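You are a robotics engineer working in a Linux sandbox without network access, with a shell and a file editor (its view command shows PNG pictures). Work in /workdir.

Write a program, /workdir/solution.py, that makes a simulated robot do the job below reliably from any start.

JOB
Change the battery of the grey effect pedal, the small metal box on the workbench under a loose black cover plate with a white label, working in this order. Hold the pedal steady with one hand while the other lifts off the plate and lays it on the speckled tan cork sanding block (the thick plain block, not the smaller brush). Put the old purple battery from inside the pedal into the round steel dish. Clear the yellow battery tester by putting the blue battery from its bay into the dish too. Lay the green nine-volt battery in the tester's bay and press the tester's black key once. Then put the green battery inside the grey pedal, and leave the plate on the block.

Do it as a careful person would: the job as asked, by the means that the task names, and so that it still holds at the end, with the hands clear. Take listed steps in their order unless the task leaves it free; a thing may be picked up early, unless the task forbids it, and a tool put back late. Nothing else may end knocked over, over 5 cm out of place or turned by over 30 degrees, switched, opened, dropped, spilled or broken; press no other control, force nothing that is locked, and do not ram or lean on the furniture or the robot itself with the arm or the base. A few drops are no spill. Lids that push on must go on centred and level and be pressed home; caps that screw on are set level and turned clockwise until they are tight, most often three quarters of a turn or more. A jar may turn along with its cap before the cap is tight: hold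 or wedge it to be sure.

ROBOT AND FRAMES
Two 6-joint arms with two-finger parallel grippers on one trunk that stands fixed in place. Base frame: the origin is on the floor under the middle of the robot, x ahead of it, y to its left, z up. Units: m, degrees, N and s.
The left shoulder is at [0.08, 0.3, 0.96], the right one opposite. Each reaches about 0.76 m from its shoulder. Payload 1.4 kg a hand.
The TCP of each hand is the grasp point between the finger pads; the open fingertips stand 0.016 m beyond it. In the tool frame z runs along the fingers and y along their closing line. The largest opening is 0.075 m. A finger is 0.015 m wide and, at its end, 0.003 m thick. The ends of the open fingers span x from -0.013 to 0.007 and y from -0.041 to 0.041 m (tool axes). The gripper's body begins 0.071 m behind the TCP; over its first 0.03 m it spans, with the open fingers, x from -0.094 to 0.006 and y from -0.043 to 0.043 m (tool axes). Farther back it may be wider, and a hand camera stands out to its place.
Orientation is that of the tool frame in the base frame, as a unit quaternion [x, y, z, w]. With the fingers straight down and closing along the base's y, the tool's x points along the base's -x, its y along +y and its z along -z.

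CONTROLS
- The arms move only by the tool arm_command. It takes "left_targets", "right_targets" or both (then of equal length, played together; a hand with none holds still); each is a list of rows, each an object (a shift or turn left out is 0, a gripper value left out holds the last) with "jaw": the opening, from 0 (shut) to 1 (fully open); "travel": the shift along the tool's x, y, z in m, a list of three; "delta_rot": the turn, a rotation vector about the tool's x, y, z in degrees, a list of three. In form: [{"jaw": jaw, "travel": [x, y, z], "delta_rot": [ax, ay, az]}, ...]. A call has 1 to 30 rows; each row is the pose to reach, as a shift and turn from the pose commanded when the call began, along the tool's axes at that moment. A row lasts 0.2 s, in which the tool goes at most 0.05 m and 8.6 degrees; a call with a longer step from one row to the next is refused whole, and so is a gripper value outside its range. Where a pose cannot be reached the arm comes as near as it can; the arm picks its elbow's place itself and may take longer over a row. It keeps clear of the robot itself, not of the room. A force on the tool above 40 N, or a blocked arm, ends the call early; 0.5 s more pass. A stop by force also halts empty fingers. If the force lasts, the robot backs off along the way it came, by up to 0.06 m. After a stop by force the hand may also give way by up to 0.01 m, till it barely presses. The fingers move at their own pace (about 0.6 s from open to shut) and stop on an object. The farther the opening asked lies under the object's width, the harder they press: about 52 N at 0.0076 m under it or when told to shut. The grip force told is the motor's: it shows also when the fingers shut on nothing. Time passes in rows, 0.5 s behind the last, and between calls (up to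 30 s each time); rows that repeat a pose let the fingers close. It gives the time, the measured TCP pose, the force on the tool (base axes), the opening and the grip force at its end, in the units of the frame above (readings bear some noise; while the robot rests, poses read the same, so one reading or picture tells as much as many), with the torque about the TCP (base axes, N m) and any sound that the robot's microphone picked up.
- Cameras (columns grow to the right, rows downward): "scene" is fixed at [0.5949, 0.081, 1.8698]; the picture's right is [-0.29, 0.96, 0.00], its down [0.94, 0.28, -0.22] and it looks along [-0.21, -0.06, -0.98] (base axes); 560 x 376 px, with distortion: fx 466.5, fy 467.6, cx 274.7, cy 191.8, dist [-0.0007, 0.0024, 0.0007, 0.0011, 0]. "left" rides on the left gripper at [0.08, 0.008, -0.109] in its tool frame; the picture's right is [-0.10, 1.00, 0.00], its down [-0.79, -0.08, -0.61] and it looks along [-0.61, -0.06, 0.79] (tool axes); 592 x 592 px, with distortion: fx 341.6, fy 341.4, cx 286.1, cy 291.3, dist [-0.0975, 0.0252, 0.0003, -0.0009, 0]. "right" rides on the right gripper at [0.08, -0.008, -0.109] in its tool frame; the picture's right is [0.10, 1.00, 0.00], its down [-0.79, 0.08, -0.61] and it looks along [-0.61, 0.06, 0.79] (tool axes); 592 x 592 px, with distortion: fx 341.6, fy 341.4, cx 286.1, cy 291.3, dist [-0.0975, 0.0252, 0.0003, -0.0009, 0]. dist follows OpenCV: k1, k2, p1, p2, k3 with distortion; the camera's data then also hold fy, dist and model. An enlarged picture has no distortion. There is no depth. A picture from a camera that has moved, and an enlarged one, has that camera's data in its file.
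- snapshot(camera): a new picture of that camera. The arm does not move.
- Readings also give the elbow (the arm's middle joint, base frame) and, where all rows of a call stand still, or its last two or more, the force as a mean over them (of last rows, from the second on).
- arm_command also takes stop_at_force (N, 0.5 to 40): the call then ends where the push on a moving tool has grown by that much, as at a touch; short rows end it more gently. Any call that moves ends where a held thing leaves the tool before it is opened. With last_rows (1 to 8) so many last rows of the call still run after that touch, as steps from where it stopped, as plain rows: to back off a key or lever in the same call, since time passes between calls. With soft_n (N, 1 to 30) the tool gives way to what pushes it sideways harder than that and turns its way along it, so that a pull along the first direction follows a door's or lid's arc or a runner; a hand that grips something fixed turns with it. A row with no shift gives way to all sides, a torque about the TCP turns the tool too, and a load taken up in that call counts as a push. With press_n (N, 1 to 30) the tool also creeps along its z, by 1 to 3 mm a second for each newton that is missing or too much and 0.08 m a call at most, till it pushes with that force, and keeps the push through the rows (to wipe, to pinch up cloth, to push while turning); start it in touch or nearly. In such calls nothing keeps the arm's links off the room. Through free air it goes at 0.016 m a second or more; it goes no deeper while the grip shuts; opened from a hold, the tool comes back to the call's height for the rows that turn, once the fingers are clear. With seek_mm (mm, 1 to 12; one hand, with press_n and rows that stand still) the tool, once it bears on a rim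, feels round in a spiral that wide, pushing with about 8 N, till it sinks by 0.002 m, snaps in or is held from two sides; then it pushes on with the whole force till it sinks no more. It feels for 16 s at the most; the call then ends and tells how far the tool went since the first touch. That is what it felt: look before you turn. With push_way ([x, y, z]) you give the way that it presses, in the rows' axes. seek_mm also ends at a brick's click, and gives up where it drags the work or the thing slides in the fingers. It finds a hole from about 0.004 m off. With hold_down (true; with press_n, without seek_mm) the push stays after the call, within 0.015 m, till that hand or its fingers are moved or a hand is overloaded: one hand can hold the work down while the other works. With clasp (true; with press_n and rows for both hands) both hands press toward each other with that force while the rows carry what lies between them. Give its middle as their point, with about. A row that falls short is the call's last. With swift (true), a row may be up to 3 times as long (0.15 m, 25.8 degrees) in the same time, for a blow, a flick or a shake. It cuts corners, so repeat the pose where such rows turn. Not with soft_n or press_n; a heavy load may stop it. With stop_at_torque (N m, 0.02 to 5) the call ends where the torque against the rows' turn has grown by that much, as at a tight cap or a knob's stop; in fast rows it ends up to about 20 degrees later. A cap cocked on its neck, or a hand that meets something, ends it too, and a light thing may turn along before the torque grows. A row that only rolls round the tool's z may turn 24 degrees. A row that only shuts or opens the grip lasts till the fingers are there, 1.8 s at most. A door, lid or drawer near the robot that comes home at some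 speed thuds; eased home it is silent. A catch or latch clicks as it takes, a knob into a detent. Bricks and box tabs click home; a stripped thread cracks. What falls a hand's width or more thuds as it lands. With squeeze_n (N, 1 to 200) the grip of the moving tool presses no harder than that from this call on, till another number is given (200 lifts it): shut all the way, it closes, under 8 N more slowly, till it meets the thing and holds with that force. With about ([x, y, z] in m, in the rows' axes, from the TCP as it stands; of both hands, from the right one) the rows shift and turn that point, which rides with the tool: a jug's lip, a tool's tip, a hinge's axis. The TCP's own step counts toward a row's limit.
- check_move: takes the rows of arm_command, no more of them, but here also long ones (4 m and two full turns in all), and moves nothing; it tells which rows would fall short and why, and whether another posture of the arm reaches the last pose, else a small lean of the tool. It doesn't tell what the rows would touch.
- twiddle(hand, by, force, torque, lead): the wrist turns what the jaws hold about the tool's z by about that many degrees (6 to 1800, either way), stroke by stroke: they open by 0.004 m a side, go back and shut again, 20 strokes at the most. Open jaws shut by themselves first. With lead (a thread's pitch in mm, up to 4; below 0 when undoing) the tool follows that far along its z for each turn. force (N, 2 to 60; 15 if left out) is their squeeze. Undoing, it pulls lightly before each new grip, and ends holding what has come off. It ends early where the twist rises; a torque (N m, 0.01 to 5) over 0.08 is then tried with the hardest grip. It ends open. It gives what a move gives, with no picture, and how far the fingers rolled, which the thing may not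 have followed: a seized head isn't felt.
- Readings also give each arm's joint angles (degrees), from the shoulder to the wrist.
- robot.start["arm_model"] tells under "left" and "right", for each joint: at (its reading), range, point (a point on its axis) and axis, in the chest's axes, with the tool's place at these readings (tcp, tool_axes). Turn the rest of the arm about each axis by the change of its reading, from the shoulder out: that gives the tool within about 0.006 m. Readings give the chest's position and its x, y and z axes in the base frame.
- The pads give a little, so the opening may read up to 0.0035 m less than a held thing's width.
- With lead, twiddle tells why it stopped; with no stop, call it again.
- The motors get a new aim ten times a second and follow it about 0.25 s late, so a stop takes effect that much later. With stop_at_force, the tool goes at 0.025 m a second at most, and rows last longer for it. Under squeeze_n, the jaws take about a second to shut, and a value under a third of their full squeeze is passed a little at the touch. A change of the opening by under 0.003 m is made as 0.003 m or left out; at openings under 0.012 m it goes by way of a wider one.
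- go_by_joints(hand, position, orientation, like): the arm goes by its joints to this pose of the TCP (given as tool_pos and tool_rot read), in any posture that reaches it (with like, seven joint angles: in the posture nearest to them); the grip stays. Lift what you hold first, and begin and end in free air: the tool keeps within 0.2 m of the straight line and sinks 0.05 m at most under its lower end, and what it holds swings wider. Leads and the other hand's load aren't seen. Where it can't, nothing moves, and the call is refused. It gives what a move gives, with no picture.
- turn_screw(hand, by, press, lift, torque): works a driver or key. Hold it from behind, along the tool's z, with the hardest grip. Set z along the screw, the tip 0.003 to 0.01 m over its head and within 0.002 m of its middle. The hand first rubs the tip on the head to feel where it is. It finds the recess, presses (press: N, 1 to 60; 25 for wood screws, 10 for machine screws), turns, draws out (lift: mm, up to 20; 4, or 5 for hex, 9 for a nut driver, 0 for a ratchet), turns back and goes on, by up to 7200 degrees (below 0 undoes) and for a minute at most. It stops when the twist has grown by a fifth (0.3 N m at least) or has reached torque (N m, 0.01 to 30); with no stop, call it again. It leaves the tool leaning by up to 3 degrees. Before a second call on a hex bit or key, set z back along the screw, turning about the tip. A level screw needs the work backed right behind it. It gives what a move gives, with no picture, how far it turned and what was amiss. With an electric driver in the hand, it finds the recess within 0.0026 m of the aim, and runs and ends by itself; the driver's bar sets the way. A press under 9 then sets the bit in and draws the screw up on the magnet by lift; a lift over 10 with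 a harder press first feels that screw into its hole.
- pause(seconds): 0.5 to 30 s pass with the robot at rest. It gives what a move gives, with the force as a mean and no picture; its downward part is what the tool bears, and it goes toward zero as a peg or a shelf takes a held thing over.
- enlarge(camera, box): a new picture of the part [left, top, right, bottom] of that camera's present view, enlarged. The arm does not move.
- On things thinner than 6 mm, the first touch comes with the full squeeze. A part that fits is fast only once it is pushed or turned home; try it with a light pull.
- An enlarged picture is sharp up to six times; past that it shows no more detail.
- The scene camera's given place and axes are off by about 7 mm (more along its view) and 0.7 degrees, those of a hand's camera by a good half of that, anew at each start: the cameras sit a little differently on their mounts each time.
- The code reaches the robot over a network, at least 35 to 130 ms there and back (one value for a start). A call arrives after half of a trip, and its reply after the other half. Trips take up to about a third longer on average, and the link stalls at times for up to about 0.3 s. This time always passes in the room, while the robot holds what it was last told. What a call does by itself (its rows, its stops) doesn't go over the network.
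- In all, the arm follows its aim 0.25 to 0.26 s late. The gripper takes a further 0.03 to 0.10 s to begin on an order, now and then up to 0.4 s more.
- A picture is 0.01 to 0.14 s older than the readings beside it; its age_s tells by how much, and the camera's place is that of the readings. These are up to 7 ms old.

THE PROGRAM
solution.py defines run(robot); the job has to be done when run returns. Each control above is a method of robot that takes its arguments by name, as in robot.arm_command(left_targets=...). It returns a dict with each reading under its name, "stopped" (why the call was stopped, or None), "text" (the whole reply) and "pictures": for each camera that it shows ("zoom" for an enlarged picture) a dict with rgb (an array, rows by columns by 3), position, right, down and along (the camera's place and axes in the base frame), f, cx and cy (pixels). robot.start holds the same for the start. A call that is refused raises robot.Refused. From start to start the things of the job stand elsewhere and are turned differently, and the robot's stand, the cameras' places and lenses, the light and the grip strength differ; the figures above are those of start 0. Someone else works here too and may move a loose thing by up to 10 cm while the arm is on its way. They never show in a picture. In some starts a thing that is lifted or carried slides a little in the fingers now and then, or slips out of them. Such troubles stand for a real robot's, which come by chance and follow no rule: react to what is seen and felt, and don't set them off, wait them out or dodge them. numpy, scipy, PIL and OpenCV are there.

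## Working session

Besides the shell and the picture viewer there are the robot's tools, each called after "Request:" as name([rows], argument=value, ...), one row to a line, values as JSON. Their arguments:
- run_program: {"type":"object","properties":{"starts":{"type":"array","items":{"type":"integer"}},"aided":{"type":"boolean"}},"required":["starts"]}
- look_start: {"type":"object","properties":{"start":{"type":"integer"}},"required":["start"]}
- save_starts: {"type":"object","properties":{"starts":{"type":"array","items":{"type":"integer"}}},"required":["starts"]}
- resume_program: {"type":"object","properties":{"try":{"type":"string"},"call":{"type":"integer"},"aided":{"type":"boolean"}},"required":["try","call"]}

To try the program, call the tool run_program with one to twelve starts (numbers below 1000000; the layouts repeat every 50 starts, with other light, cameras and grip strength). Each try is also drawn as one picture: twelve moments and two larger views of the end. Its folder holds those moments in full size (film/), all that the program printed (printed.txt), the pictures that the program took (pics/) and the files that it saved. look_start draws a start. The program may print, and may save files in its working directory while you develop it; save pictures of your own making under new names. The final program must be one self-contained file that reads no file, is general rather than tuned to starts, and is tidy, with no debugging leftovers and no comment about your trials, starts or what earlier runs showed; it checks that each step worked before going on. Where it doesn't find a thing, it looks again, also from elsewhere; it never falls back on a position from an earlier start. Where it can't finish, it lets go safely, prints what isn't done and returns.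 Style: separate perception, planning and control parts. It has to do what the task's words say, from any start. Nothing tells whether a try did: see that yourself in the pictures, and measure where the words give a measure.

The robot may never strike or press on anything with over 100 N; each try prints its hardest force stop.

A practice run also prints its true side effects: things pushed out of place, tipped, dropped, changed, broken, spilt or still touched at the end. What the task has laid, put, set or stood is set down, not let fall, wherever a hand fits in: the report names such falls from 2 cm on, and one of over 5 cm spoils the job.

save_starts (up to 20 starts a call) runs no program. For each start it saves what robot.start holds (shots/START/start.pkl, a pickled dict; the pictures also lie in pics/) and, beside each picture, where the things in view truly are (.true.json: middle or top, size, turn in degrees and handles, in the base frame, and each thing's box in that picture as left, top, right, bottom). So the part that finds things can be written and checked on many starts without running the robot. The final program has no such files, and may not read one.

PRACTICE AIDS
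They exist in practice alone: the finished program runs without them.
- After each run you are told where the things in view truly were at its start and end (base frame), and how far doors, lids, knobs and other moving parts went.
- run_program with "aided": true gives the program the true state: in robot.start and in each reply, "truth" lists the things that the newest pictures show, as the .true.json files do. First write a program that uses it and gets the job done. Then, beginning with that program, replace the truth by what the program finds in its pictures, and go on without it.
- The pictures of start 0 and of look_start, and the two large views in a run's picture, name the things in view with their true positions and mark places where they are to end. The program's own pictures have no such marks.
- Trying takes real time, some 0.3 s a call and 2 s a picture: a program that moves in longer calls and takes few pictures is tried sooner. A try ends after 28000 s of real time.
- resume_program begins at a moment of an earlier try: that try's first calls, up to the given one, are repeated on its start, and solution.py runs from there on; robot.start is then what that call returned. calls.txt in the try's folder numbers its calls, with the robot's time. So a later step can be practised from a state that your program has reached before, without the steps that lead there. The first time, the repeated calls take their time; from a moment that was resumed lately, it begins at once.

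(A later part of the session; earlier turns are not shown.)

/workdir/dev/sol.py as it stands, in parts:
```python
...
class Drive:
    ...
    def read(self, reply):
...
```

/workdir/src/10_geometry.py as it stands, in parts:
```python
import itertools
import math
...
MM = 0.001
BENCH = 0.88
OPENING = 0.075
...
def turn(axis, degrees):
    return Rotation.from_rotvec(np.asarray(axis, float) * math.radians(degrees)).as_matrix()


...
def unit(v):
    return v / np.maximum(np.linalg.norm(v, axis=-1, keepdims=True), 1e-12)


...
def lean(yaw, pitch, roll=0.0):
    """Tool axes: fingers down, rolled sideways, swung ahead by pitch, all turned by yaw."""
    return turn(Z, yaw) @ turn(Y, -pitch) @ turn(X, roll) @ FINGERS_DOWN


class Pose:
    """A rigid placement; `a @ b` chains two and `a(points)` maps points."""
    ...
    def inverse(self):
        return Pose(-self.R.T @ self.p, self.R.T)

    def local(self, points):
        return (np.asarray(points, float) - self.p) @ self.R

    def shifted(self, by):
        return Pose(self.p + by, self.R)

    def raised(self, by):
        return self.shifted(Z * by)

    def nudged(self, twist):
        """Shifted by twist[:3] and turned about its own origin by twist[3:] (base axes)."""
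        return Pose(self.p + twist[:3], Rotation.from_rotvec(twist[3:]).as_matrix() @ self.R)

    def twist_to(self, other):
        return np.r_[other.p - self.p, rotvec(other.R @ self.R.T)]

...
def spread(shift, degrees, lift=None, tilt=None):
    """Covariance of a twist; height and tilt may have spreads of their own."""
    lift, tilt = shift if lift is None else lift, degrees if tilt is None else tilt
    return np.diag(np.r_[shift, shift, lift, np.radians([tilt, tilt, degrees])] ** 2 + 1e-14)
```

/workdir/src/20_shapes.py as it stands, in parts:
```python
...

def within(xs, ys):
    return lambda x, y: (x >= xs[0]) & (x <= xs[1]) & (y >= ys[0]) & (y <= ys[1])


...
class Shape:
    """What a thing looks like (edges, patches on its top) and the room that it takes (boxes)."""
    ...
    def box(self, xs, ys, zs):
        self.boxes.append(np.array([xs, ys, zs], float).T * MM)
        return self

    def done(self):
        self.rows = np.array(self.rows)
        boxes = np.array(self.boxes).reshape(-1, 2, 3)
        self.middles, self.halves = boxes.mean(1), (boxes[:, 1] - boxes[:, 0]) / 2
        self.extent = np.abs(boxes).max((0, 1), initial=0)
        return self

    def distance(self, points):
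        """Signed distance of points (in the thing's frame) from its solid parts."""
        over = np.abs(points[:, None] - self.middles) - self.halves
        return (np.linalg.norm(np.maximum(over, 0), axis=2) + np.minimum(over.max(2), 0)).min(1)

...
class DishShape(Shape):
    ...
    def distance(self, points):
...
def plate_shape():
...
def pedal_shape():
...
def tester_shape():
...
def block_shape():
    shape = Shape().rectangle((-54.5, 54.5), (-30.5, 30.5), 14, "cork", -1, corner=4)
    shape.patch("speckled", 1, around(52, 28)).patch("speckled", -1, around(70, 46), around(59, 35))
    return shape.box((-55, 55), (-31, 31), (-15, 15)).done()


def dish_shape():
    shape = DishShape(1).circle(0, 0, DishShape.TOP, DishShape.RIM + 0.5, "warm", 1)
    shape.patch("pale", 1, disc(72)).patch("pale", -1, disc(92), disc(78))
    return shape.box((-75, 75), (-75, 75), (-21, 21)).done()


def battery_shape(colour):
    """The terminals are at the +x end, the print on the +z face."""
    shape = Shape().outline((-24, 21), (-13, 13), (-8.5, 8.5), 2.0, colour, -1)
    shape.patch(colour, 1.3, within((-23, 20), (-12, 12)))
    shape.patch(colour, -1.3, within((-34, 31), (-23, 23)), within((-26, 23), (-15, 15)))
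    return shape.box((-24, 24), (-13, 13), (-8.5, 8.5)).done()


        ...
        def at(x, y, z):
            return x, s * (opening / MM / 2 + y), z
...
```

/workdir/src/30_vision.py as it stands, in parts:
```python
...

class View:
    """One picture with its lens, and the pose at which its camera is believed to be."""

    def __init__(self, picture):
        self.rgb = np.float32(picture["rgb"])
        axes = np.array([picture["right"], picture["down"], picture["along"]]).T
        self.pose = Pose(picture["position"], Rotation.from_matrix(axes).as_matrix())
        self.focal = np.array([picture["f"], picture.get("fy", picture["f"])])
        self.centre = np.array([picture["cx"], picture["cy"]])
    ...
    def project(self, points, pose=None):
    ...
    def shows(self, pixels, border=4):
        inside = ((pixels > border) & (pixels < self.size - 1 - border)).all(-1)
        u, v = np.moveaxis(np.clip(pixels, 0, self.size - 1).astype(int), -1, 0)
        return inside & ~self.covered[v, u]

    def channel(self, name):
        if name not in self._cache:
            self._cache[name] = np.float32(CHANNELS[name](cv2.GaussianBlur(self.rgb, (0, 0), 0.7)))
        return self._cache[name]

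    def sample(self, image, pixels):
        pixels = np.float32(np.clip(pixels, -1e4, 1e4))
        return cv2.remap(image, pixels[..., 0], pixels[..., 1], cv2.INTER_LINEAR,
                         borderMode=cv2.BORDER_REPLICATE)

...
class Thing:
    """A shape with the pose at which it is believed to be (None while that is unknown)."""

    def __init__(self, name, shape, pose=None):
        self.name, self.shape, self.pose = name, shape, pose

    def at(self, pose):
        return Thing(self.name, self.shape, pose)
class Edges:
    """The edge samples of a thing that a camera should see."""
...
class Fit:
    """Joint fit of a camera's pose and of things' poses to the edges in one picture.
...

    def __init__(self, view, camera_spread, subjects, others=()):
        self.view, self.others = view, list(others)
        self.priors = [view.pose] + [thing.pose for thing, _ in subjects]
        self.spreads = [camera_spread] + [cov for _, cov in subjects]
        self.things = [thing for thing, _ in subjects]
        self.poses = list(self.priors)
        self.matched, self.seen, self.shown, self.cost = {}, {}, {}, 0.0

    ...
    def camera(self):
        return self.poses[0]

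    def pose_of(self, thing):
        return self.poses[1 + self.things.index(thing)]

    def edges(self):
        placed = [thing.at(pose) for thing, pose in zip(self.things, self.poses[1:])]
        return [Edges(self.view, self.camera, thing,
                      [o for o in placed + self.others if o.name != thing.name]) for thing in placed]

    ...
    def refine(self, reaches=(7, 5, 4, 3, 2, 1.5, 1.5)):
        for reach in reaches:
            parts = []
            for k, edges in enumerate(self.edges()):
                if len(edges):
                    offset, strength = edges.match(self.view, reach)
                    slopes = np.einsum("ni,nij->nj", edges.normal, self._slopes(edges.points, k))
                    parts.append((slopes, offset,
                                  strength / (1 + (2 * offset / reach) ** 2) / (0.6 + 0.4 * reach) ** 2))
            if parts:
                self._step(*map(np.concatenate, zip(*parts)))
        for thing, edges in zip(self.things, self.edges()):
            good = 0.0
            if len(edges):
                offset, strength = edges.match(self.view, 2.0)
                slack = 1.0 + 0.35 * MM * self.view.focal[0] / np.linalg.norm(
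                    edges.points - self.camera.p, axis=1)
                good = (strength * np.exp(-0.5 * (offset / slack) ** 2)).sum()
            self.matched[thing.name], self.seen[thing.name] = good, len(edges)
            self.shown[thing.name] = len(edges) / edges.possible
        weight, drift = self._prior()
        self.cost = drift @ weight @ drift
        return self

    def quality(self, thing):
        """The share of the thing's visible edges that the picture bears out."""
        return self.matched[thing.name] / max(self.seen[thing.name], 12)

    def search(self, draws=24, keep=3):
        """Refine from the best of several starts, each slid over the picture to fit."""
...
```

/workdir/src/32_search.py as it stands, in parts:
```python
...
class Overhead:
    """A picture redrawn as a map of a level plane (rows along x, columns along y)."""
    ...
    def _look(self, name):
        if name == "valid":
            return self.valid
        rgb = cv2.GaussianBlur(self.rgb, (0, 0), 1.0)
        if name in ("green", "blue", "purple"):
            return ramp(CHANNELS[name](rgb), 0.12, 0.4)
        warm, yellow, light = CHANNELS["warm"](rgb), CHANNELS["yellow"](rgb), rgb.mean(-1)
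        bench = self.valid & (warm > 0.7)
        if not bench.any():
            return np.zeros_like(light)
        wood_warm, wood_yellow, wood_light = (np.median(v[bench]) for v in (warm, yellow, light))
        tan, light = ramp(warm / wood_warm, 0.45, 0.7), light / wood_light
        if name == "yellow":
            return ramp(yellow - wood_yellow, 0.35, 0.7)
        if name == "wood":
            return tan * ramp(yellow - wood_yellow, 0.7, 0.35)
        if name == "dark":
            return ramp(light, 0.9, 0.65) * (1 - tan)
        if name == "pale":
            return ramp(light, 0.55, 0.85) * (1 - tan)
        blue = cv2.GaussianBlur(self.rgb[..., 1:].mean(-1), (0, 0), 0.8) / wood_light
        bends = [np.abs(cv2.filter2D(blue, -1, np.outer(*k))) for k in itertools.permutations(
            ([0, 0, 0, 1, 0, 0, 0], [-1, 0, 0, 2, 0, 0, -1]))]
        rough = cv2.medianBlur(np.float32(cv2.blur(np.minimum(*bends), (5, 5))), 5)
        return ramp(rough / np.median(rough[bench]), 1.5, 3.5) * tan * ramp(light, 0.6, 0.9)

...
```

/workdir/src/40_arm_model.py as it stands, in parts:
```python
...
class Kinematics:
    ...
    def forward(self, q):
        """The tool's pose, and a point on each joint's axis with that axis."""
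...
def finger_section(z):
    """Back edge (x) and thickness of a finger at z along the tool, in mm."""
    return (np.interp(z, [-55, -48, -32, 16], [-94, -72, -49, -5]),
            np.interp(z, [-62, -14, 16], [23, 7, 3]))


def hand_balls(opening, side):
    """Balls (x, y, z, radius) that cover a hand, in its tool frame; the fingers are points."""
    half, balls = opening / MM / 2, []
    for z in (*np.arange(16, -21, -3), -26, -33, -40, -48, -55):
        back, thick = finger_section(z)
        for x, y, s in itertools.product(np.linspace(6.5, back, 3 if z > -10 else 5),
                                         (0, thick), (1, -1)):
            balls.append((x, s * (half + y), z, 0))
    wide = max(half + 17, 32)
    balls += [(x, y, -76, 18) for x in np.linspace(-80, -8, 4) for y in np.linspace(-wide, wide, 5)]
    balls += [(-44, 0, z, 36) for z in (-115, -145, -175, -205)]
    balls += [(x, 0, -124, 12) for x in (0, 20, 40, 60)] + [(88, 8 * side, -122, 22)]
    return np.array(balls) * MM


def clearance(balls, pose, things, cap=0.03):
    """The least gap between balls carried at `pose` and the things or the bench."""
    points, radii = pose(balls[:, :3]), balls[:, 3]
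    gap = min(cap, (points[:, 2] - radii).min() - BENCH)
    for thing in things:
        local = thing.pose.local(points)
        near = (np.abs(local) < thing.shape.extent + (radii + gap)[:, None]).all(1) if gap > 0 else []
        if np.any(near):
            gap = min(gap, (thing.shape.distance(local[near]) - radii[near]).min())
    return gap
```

View /workdir/view/a.png

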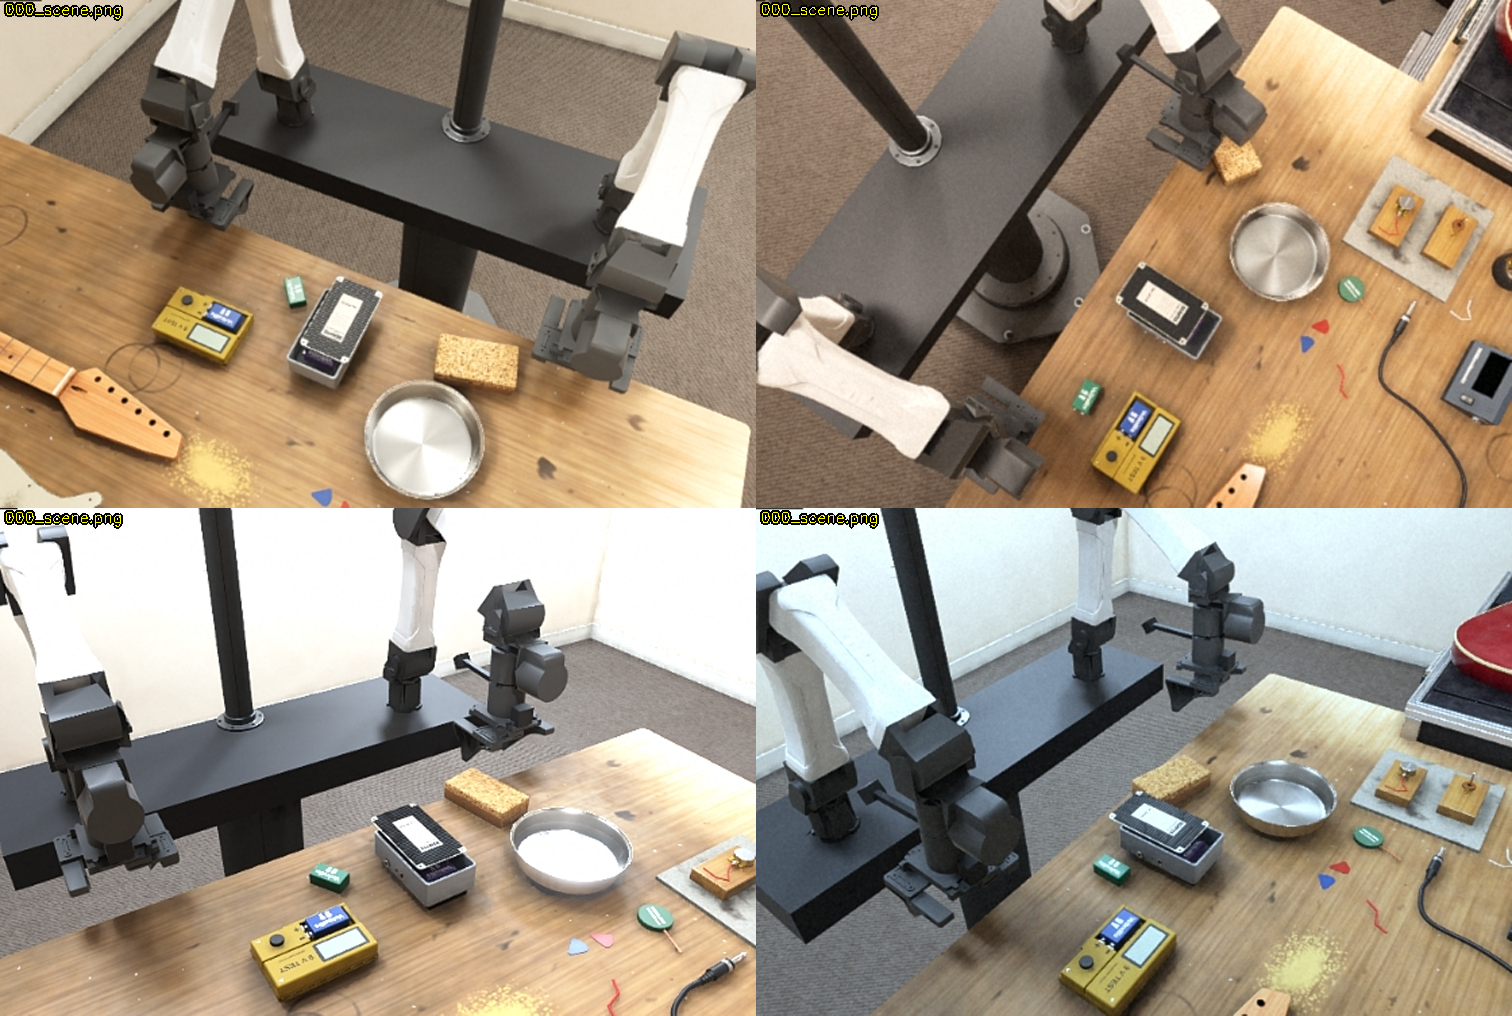

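```bash
cd /workdir; python3 - <<'E'
s=open('src/30_vision.py').read()
s=s.replace('''    def __init__(self, name, shape, pose=None):
        self.name, self.shape, self.pose = name, shape, pose
''','''    def __init__(self, name, shape, pose=None):
        self.name, self.shape, self.pose = name, shape, pose
        self.doubt, self.held = ROUGH, False
''')
s=s.replace('''class View:''','''# How well the pose of a thing is known: from afar, from close by, after a touch, after a fall.
ROUGH, FINE = spread(4 * MM, 4, 0.2 * MM, 0), spread(0.8 * MM, 0.8, 0.2 * MM, 0)
TOUCHED, TUMBLED = spread(3 * MM, 4, 0.5 * MM, 0.5), spread(4 * MM, 8, 3 * MM, 10)


class View:''')
s=s.replace('''    def channel(self, name):''','''    def cover(self, points, radii):
        """Mark the hull of these balls as hidden."""
        depth = self.pose.local(points)[:, 2]
        ahead = depth > 0.02
        if ahead.any():
            ring = np.exp(1j * np.arange(8) * np.pi / 4).view(float).reshape(-1, 2)
            rims = (self.project(points[ahead])[:, None]
                    + ring * (radii[ahead] * self.focal[0] / depth[ahead])[:, None, None])
            hull = cv2.convexHull(np.int32(np.clip(rims, -5000, 5000)).reshape(-1, 2))
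            cv2.fillConvexPoly(self.covered.view(np.uint8), hull, 1)

    def channel(self, name):''')
open('src/30_vision.py','w').write(s)
s=open('src/32_search.py').read()
s=s.replace("0.12, 0.4)","0.07, 0.3)").replace("(warm > 0.7)","(warm > 0.5)")
open('src/32_search.py','w').write(s)
s=open('src/20_shapes.py').read()
s=s.replace('''        self.extent = np.abs(boxes).max((0, 1), initial=0)
''','''        self.extent = np.abs(boxes).max((0, 1), initial=0)
        grid = np.array(list(itertools.product(np.linspace(-1, 1, 9), np.linspace(-1, 1, 5), (-1, 1))))
        self.balls = np.c_[grid * self.extent, np.zeros(len(grid))]
''')
open('src/20_shapes.py','w').write(s)
E
cat > src/34_scene.py <<'E'
# ======================================================================================
# Perception: keeping track of the things
# ======================================================================================

class Scene:
    """Where the things of the job are believed to be."""

    def __init__(self):
        self.pedal, self.plate = Thing("pedal", pedal_shape()), Thing("plate", plate_shape())
        self.tester, self.block = Thing("tester", tester_shape()), Thing("block", block_shape())
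        self.dish = Thing("dish", dish_shape())
        self.purple, self.blue, self.green = self.batteries = [
            Thing(f"{colour} battery", battery_shape(colour)) for colour in ("purple", "blue", "green")]
        self.things = [self.plate, self.pedal, self.tester, self.block, self.dish, *self.batteries]

    def standing(self, *but):
        return [t for t in self.things if t.pose is not None and not t.held and t not in but]

    def support(self, xy, *but):
        """The height of the uppermost surface at a place."""
        heights = BENCH + np.arange(70) * MM
        column = np.c_[np.tile(xy[:2], (len(heights), 1)), heights]
        solid = [heights[t.shape.distance(t.pose.local(column)) < 0.3 * MM] for t in self.standing(*but)]
        return np.concatenate([[BENCH], *solid]).max()

    def skyline(self, xy, radius, *but):
        """The top of the tallest thing within a radius of a place."""
        tops = [BENCH]
        for thing in self.standing(*but):
            beside = np.abs(thing.pose.local([*xy[:2], thing.pose.p[2]])) - thing.shape.extent
            if np.linalg.norm(np.maximum(beside, 0)) < radius:
                tops.append(thing.pose(thing.shape.balls[:, :3])[:, 2].max())
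        return max(tops)

    def borne_out(self, fit, thing):
        needed = 0.62 if thing in self.batteries else 0.52
        return fit.quality(thing) >= needed and fit.seen[thing.name] >= 14

    def track(self, view, camera_spread, screens=(), close=True):
        """Match a picture with the beliefs; gives the fit and the things that it bears out.

        Only a close picture moves a belief. `screens` are further things that hide others.
        """
        others = self.standing() + list(screens)
        subjects = [t for t in self.standing() if len(Edges(view, view.pose, t, others)) >= 14
                    and not (close and np.linalg.norm(t.pose.p - view.pose.p) > 0.42)]
        poses = None
        while subjects:
            fit = Fit(view, camera_spread, [(t, t.doubt if close else t.doubt + ROUGH) for t in subjects],
                      [t for t in others if t not in subjects])
            if poses is None:
                fit.search()
            else:
                fit.poses = poses
                fit.refine((3, 2, 1.5, 1.5))
            found = [t for t in subjects if self.borne_out(fit, t)]
            if found == subjects:
                for thing in found * close:
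                    thing.pose, thing.doubt = fit.pose_of(thing), FINE
                    if thing in self.batteries:
                        thing.pose = self._by_print(view, fit.camera, thing.pose)
                return fit, found
            subjects, poses = found, [fit.camera] + [fit.pose_of(t) for t in found]
        return None, []

    def find(self, thing, view, camera, screens=()):
        """Look for a thing all over a picture; tells whether it was there."""
        others, best = self.standing(thing) + list(screens), (0, None)
        for pose, doubt in self._guesses(thing, view, camera):
            guess = thing.at(pose)
            fit = Fit(view, spread(0, 0), [(guess, doubt)], others, camera).search(draws=8, keep=2)
            merit = fit.quality(guess) * min(1, 0.7 + fit.shown[thing.name] / 2) - 0.004 * fit.cost
            if self.borne_out(fit, thing) and fit.shown[thing.name] > 0.3 and merit > best[0]:
                best = merit, fit.pose_of(guess)
        if best[1] is not None:
            thing.pose, thing.doubt = best[1], ROUGH
            if thing is self.pedal and self.plate.pose is not None and self.covered():
                self._face_open_end()
        return best[1] is not None

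    def covered(self):
        return np.linalg.norm(self.pedal.pose.local(self.plate.pose.p)[:2]) < 0.05

    def _face_open_end(self):
        if self.pedal.pose.local(self.plate.pose.p)[0] > 0:
            self.pedal.pose = self.pedal.pose @ Pose(R=turn(Z, 180))

    def _guesses(self, thing, view, camera):
        """Poses that the thing may have in a picture, each with its spread."""
        half, level = thing.shape.extent, spread(4 * MM, 6, 0.2 * MM, 0)
        if thing.pose is not None:
            yield thing.pose, thing.doubt + spread(6 * MM, 6, 0, 0)
        elif thing is self.pedal and self.plate.pose is not None:
            under = Pose([*self.plate.pose.p[:2], BENCH + half[2]], turn(Z, self.plate.pose.yaw))
            for x in (-24, 0, 24):
                yield under @ Pose(X * x * MM), spread(8 * MM, 3, 0.2 * MM, 0)
        loose = thing in self.batteries or (thing is self.plate and self.pedal.pose is not None)
        floor = BENCH + (0.01 if loose else 2 * self.pedal.shape.extent[2] * (thing is self.plate))
        top = floor + 2 * half[2]
        for score, x, y, yaw in Overhead(view, camera, top).spots(thing.shape):
            if score < 0.25:
                break
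            if not loose:
                yield Pose((x, y, top - half[2]), turn(Z, yaw)), level
                continue
            sight = np.array([x, y, top]) - camera.p
            ray = camera.p + np.outer((np.arange(0.95, BENCH - MM, -2 * MM) + half[2] - camera.p[2])
                                      / sight[2], sight)
            middle = next(p for p in ray if p[2] - half[2] <= self.support(p, thing) + 1.1 * MM)
            floor = self.support(middle, thing)
            yield Pose((*middle[:2], floor + half[2]), turn(Z, yaw)), level
            if thing in self.batteries:
                yield Pose((*middle[:2], floor + half[1]), turn(Z, yaw) @ turn(X, 90)), level

    @staticmethod
    def _by_print(view, camera, pose):
        """A battery's pose, turned end for end if the print on its face says so."""
        if pose.R[:, 2] @ unit(camera.p - pose.p) < 0.3:
            return pose
        word = np.array([(x, y, 8.5) for x in (-16, -14, -12, -10, 9, 11, 13) for y in (3, 4.5, 6)]) * MM
        flip = Pose(X * -3 * MM, turn(Z, 180))
        pixels = np.array([view.project(p(word), camera) for p in (pose, pose @ flip)])
        shown = view.shows(pixels).all(0)
        if shown.sum() < 8:
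            return pose
        here, there = view.sample(view.rgb.min(-1), pixels[:, shown]).mean(1)
        return pose @ flip if there > 1.15 * here else pose


class Calibration:
    """Where a tool truly is: offsets of the joints and a twist, learned from its camera."""

    def __init__(self, model):
        self.model, self.state, self.last = model, np.zeros(12), None
        self.cov = np.zeros((12, 12))
        self.cov[:6, :6] = np.diag(np.square([0.3, 0.7, 0.9, 1.3, 1.3, 2.0]))
        self.cov[6:, 6:] = spread(11 * MM, 1.0, 6 * MM)

    def pose(self, q):
        return self.model.forward(q + self.state[:6])[0].nudged(self.state[6:])

    def solve(self, poses):
        """Joint readings at which the tool truly has these poses, and their margins."""
        back = Rotation.from_rotvec(-self.state[9:]).as_matrix()
        q, margin = self.model.inverse(np.array([pose.p for pose in poses]) - self.state[6:9],
                                       back @ np.array([pose.R for pose in poses]))
        return q - self.state[:6], margin

    def _slopes(self, q, point):
        tool, slopes = self.model.slopes(q + self.state[:6])
        slopes = np.hstack([slopes, np.eye(6)])
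        slopes[:3] += np.cross(slopes[3:].T, point - self.pose(q).p).T
        return slopes

    def expect(self, q, camera):
        """The spread of the camera's pose; it has grown with the way since the last picture."""
        way = 1.0 if self.last is None else min(1.0, np.linalg.norm(q - self.last) / 30)
        self.cov[6:, 6:] += spread((0.6 + 1.0 * way) * MM, 0.08 + 0.3 * way)
        self.last, slopes = q, self._slopes(q, camera.p)
        return slopes @ self.cov @ slopes.T

    def learn(self, q, fit):
        slopes = self._slopes(q, fit.priors[0].p)
        before, after = slopes @ self.cov @ slopes.T, np.linalg.inv(fit.information)[:6, :6]
        gain = self.cov @ slopes.T @ np.linalg.inv(before)
        self.state = self.state + gain @ fit.priors[0].twist_to(fit.camera)
        self.cov = self.cov - gain @ (before - after) @ gain.T


E
python3 - <<'E'
s=open('/workdir/src/30_vision.py').read()
s=s.replace("def __init__(self, view, camera_spread, subjects, others=()):","def __init__(self, view, camera_spread, subjects, others=(), camera=None):")
s=s.replace("self.priors = [view.pose] +","self.priors = [camera or view.pose] +")
s=s.replace('''                    edges.points - self.camera.p, axis=1)''','''                    edges.points - self.camera.p, axis=1)''')
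open('/workdir/src/30_vision.py','w').write(s)
E
cat > src/42_grasps.py <<'E'
# ======================================================================================
# Planning: grasps, places and routes
# ======================================================================================

SAFE_HEIGHT = BENCH + 0.062
TIP = np.array([0.75, 0.0, 16.0]) * MM
Move = collections.namedtuple("Move", "cost hand anchor tool opening")
Move.__doc__ = "A tool pose in the frame of the thing `anchor`, and the opening to go with it."


@functools.lru_cache(None)
def fingertips(pitch, depth, level):
    """The tool pose whose fingers reach `depth` below z = 0 and are centred on x = 0 at z = -level."""
    R = lean(0, pitch)
    outline = np.array([(6.5, 0, -40), (6.5, 0, 16), (-5, 0, 16), (-49, 0, -32)]) * MM @ R.T
    outline[:, 2] -= outline[:, 2].min() + depth
    crossings = [a[0] + (b[0] - a[0]) * (-level - a[2]) / (b[2] - a[2])
                 for a, b in zip(outline, outline[1:]) if (a[2] + level) * (b[2] + level) < 0]
    return Pose((-np.mean(crossings), 0, outline[1, 2] - (R @ [6.5 * MM, 0, 16 * MM])[2]), R)


def upright(thing):
    """A turn that renames the thing's axes so that z points up, and its half sizes then."""
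    up = int(np.argmax(np.abs(thing.pose.R[2])))
    order = [(up + 1) % 3, (up + 2) % 3, up]
    R = np.eye(3)[:, order] * ([1, 1, 1] if thing.pose.R[2, up] > 0 else [1, -1, -1])
    return Pose(R=R), thing.shape.extent[order]


def grasps(thing):
    """Ways to take a box from above: (cost, tool pose in its frame, width)."""
    axes, half = upright(thing)
    thin = half[2] < 3 * MM
    for quarter in range(4):
        length, width = half[quarter % 2], 2 * half[1 - quarter % 2]
        if width > OPENING - 2 * MM:
            continue
        shifts = np.arange(-52, 53, 2.0) if thin else (0, -7, 7) if length > 0.02 else (0,)
        depths = {9: 0, 2.5: 3} if thin else {11: 0, 8: 0.15, 6: 0.5, 4.5: 1.0}
        for pitch, (depth, cost), shift in itertools.product(range(-30, 55, 5), depths.items(), shifts):
            tool = fingertips(pitch, depth * MM, min(half[2], depth * MM / 2))
            yield (cost + (pitch / 50) ** 2 + (0.012 if thin else 0.04) * abs(shift),
                   axes @ Pose(R=turn(Z, 90 * quarter)) @ tool.shifted((shift * MM, 0, half[2])), width)


def lowest(balls, pose):
    return (pose(balls[:, :3])[:, 2] - balls[:, 3]).min()


def carried(thing, grip):
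    """The balls of a thing in the frame of the tool that holds it at `grip`."""
    return np.c_[grip.local(thing.shape.balls[:, :3]), thing.shape.balls[:, 3]]


class Planner:
    """Chooses tool poses that an arm reaches with room around the hand."""

    def __init__(self, scene):
        self.scene = scene

    def headroom(self, tool, balls, *but):
        """How far to raise the tool for the balls to be over everything near it."""
        top = self.scene.skyline(tool.p, 0.045, *but)
        return max(0.0, top + 6 * MM - lowest(balls, tool))

    @staticmethod
    def strain(hand, tools, lifts):
        """The cost of nearing the arm's limits at each pose or on the way up from it."""
        margin = np.minimum(hand.calibration.solve(tools)[1], hand.calibration.solve(
            [tool.raised(lift) for tool, lift in zip(tools, lifts)])[1])
        return np.where(margin > 4, np.maximum(22 - margin, 0) ** 2 / 220, np.inf)

    @staticmethod
    def tightness(hand, tool, openings, obstacles):
        """The cost of the narrowest gap beside the hand, and the opening that gives it."""
        costs = []
        for opening in openings:
            balls = hand_balls(opening, hand.sign)
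            gap = clearance(balls, tool.raised(3 * MM), obstacles, 7 * MM) / MM
            fits = gap > 0.7 and clearance(balls, tool, obstacles, MM) > -0.2 * MM
            costs.append(((7 - gap) ** 2 / 12 if fits else np.inf, opening))
        return min(costs)

    def best(self, hand, anchor, options, obstacles, lift=0.03, limit=np.inf):
        """The cheapest of (cost, tool pose in the anchor's frame, openings), or None."""
        if not options:
            return None
        tools = [anchor.pose @ option[1] for option in options]
        costs = [option[0] for option in options] + self.strain(hand, tools, [lift] * len(tools))
        choice = None
        for k in np.argsort(costs):
            if costs[k] >= limit:
                break
            tight, opening = self.tightness(hand, tools[k], options[k][2], obstacles)
            if costs[k] + tight < limit:
                limit = costs[k] + tight
                choice = Move(limit, hand, anchor, options[k][1], opening)
        return choice

    def picks(self, hand, thing, screens=()):
        """All workable ways for a hand to take a thing, cheapest first."""
        options = list(grasps(thing))
        tools = [thing.pose @ option[1] for option in options]
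        lift = self.headroom(thing.pose, thing.shape.balls, thing)
        strain = self.strain(hand, tools, [max(lift, 0.02)] * len(tools))
        obstacles, moves = self.scene.standing() + list(screens), []
        for (cost, grip, width), tool, extra in zip(options, tools, strain):
            if extra < np.inf:
                openings = {min(OPENING, round(width + spare * MM, 3)) for spare in (5, 8, 14)}
                tight, opening = self.tightness(hand, tool, openings, obstacles)
                if tight < np.inf:
                    moves.append(Move(cost + extra + tight, hand, thing, grip, opening))
        return sorted(moves, key=lambda move: move.cost)

    def place(self, hand, thing, grip, goal, screens=(), limit=np.inf):
        """The best way to set down a thing held at `grip` (the tool's pose in its frame)."""
        width = 2 * thing.shape.extent[np.argmax(np.abs(grip.R[:, 1]))]
        openings = {min(OPENING, round(width + spare * MM, 3)) for spare in (4, 10)}
        options = []
        for tilt in goal.tilts:
            R = turn(grip.R[:, 1], tilt)
            for cost, spot in goal.spots(thing):
                corners = thing.shape.balls[:, :3] @ spot.R.T
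                sunk = corners[:, 2].min() - (thing.shape.balls[:, :3] @ (spot.R @ R).T)[:, 2].min()
                for drop in goal.drops:
                    options.append((cost + (tilt / 14) ** 2 + drop / 5,
                                    Pose(spot.p, spot.R @ R).raised(sunk + drop * MM) @ grip, openings))
        lift = self.headroom(goal.anchor.pose @ goal.spots(thing)[0][1], thing.shape.balls, thing) if options else 0
        return self.best(hand, goal.anchor, options, self.scene.standing(thing) + list(screens), lift, limit)

    def transfer(self, hand, thing, goal, screens=(), limit=np.inf):
        """The best pick that also lets the hand set the thing down at the goal, or None."""
        choice = None
        for pick in self.picks(hand, thing, screens)[:60]:
            if pick.cost >= limit:
                break
            place = self.place(hand, thing, pick.tool, goal, screens, limit - pick.cost)
            if place:
                limit = pick.cost + place.cost
                choice = pick._replace(cost=limit)
        return choice

    def hold(self, hand):
        """A pinch on a corner of the pedal's wall that the plate leaves free."""
        pedal, options = self.scene.pedal, []
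        for sx, sy, skew, pitch, way in itertools.product(
                (1, -1), (1, -1), (-15, -8, 0, 8, 15), range(10, 55, 5), (90, -90)):
            corner = Pose(np.array([58 * sx, 34 * sy, 24]) * MM - 2.5 * MM * unit(np.array([sx, sy, 0])),
                          turn(Z, math.degrees(math.atan2(sy, sx)) + way + skew))
            options.append(((skew / 15) ** 2 + (pitch / 50) ** 2,
                            corner @ fingertips(pitch, 9 * MM, 0.0), (0.022, 0.026)))
        return self.best(hand, pedal, options, self.scene.standing())

    def press(self, hand):
        """The shut fingertips on the middle of the tester's key."""
        options = [((pitch / 30) ** 2 + (yaw / 90) ** 2 * 0.3,
                    Pose(KEY, turn(Z, yaw - self.scene.tester.pose.yaw)) @ fingertips(pitch, 0.3 * MM, 0.0).raised(0.4 * MM),
                    (0.0,))
                   for yaw, pitch in itertools.product(range(-60, 61, 15), range(5, 50, 5))]
        return self.best(hand, self.scene.tester, options, self.scene.standing(self.scene.tester))

    @staticmethod
    def viewpoint(hand, point, distance=0.105):
        """Joint angles from which the hand's camera has a good look at a point, or None."""
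        bearing = math.degrees(math.atan2(*(point - hand.drive.model.points[0])[1::-1]))
        tools = [Pose(point - lean(0.6 * bearing, pitch) @ [0.028, 0, distance], lean(0.6 * bearing, pitch))
                 for pitch in range(0, 45, 4)]
        tools = [tool.raised(max(0, SAFE_HEIGHT + 0.02 - lowest(hand.balls(), tool))) for tool in tools]
        angles, margins = hand.calibration.solve(tools)
        return next((q for q, margin in zip(angles, margins) if margin > 10), None)

    @staticmethod
    def route(hand, goal, screens=()):
        """Joint waypoints to `goal` that rise at the shoulder till the way between is clear."""
        start, balls = hand.drive.q, hand.balls()

        def risen(q, height):
            while lowest(balls, hand.calibration.pose(q)) < height and q[1] > -60:
                q = q - np.eye(6)[1] * 0.5
            return q
        for height in SAFE_HEIGHT + np.arange(16) * 0.008:
            a, b = risen(start, height), risen(goal, height)
            poses = [hand.calibration.pose(a + (b - a) * share) for share in np.linspace(0, 1, 15)]
            if all(lowest(balls, pose) > SAFE_HEIGHT - 2 * MM
                   and clearance(balls, pose, screens) > 4 * MM for pose in poses[1:-1]):
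                break
        return [a, b, goal]


E
cat > src/44_goals.py <<'E'
# ======================================================================================
# Planning: where things are to go
# ======================================================================================

class Goal:
    """Resting poses (cost, pose in the anchor's frame) for a thing, and a test for being there."""

    tilts, drops, tolerance = (0, -8, 8, -16, 16), (0, 3, 6), 1.2 * MM

    def __init__(self, scene, anchor):
        self.scene, self.anchor = scene, anchor
        self._spots = None

    def spots(self, thing):
        if self._spots is None:
            self._spots = list(self.candidates(thing))
        return self._spots

    def forget(self):
        self._spots = None

    def lying(self, thing, x, y, floor, yaw):
        """The thing with the same face up as now."""
        axes, half = upright(thing)
        long_way = 0 if half[0] >= half[1] else 90
        return Pose((x, y, floor + half[2]), turn(Z, yaw + long_way)) @ axes.inverse()

    def crowding(self, thing, spot, room):
        """A cost that grows as the thing comes within `room` of others."""
        gap = clearance(thing.shape.balls, self.anchor.pose @ spot,
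                        self.scene.standing(thing, self.anchor), room, floor=False)
        return 2 * (1 - gap / room) ** 2 if gap > 2 * MM else np.inf

    def offset(self, thing):
        return self.anchor.pose.local(thing.pose.p)


class OnBlock(Goal):
    tilts, drops, tolerance = (0, -6, 6), (0,), 2.5 * MM

    def candidates(self, thing):
        for yaw, x, y in itertools.product(range(0, 360, 45), (0, -8, 8), (0, -4, 4)):
            spot = self.lying(thing, x * MM, y * MM, self.anchor.shape.extent[2], yaw)
            cost = (yaw % 180 > 0) * 2.5 + abs(x) / 12 + abs(y) / 8 + self.crowding(thing, spot, 0.01)
            if cost < np.inf:
                yield cost, spot

    def met(self, thing):
        return (np.abs(self.offset(thing) - Z * 0.0165) < [0.035, 0.02, 0.006]).all()


class InDish(Goal):
    drops, tolerance = (0,), 3 * MM

    def candidates(self, thing):
        places = [(0, 0)] + [30 * MM * turn(Z, angle)[:2, 0] for angle in range(0, 360, 45)]
        for (x, y), yaw in itertools.product(places, range(0, 360, 30)):
            spot = self.lying(thing, x, y, DishShape.BOTTOM * MM, yaw)
            wall = DishShape.FLOOR * MM - np.linalg.norm(spot(thing.shape.balls[:, :3])[:, :2], axis=1).max()
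            cost = max(0, 1 - wall / 0.015) + self.crowding(thing, spot, 0.015) + 0.5 * (x == y == 0)
            if cost < np.inf:
                yield cost, spot

    def met(self, thing):
        offset = self.offset(thing)
        return np.linalg.norm(offset[:2]) < DishShape.FLOOR * MM - 0.008 and offset[2] < 0.012


class InBay(Goal):
    tilts, tolerance = (0, -7, 7), 1.0 * MM

    def candidates(self, thing):
        yield 0.0, self.lying(thing, *BAY, 0)
        yield 8.0, self.lying(thing, *BAY, 180)

    def met(self, thing):
        return (np.abs(self.offset(thing) - BAY - Z * 0.0085) < [0.007, 0.007, 0.003]).all()


class InPedal(Goal):
    tolerance = 1.0 * MM

    def candidates(self, thing):
        for x, yaw in itertools.product((0, 4), (90, -90)):
            yield x / 10, self.lying(thing, COMPARTMENT[0] + x * MM, *COMPARTMENT[1:], yaw)

    def met(self, thing):
        return (np.abs(self.offset(thing) - Z * 0.002) < [0.05, 0.026, 0.008]).all()


class OnBench(Goal):
    """A bare place at which to change the grip or the hand."""

    tilts, drops, tolerance = (0, -8, 8), (0,), 3 * MM

    def __init__(self, scene, xy, yaw):
        super().__init__(scene, Thing("bench", None, Pose((*xy, BENCH))))
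        self.yaw = yaw

    def candidates(self, thing):
        yield 0.0, self.lying(thing, 0, 0, 0, self.yaw)


E
python3 - <<'E'
s=open('/workdir/src/40_arm_model.py').read()
s=s.replace('''def hand_balls(opening, side):''','''@functools.lru_cache(64)
def hand_balls(opening, side):''')
s=s.replace('''def clearance(balls, pose, things, cap=0.03):''','''def clearance(balls, pose, things, cap=0.03, floor=True):''')
s=s.replace('''    gap = min(cap, (points[:, 2] - radii).min() - BENCH)''','''    gap = min(cap, (points[:, 2] - radii).min() - BENCH) if floor else cap''')
s+='''def hand_shape(opening, side):
    """A hand as boxes, for the other hand to keep away from."""
    half, shape = opening / MM / 2, Shape()
    for low, high in ((-4, 16), (-24, -4), (-42, -24), (-58, -42)):
        back, thick = finger_section(low)
        shape.box((back, 6.5), (-half - thick, half + thick), (low, high))
    shape.box((-98, 10), (-max(half + 35, 50), max(half + 35, 50)), (-96, -58))
    shape.box((-85, -5), (-40, 40), (-260, -96)).box((-5, 70), (-10, 10), (-136, -112))
    return shape.box((68, 108), (8 * side - 20, 8 * side + 20), (-142, -102)).done()


'''
open('/workdir/src/40_arm_model.py','w').write(s)
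s=open('/workdir/src/10_geometry.py').read()
s=s.replace("import itertools","import collections\nimport functools\nimport itertools")
open('/workdir/src/10_geometry.py','w').write(s)
s=open('/workdir/src/20_shapes.py').read()
s=s.replace('''def within(''','''# The floor of the tester's bay, the top of its key, and the floor of the pedal's compartment.
BAY, KEY, COMPARTMENT = np.array([(-26, -18, 1), (35, -18.2, 18), (29, 0, -8)]) * MM


def within(''')
open('/workdir/src/20_shapes.py','w').write(s)
E
```

```text
(no output)
```

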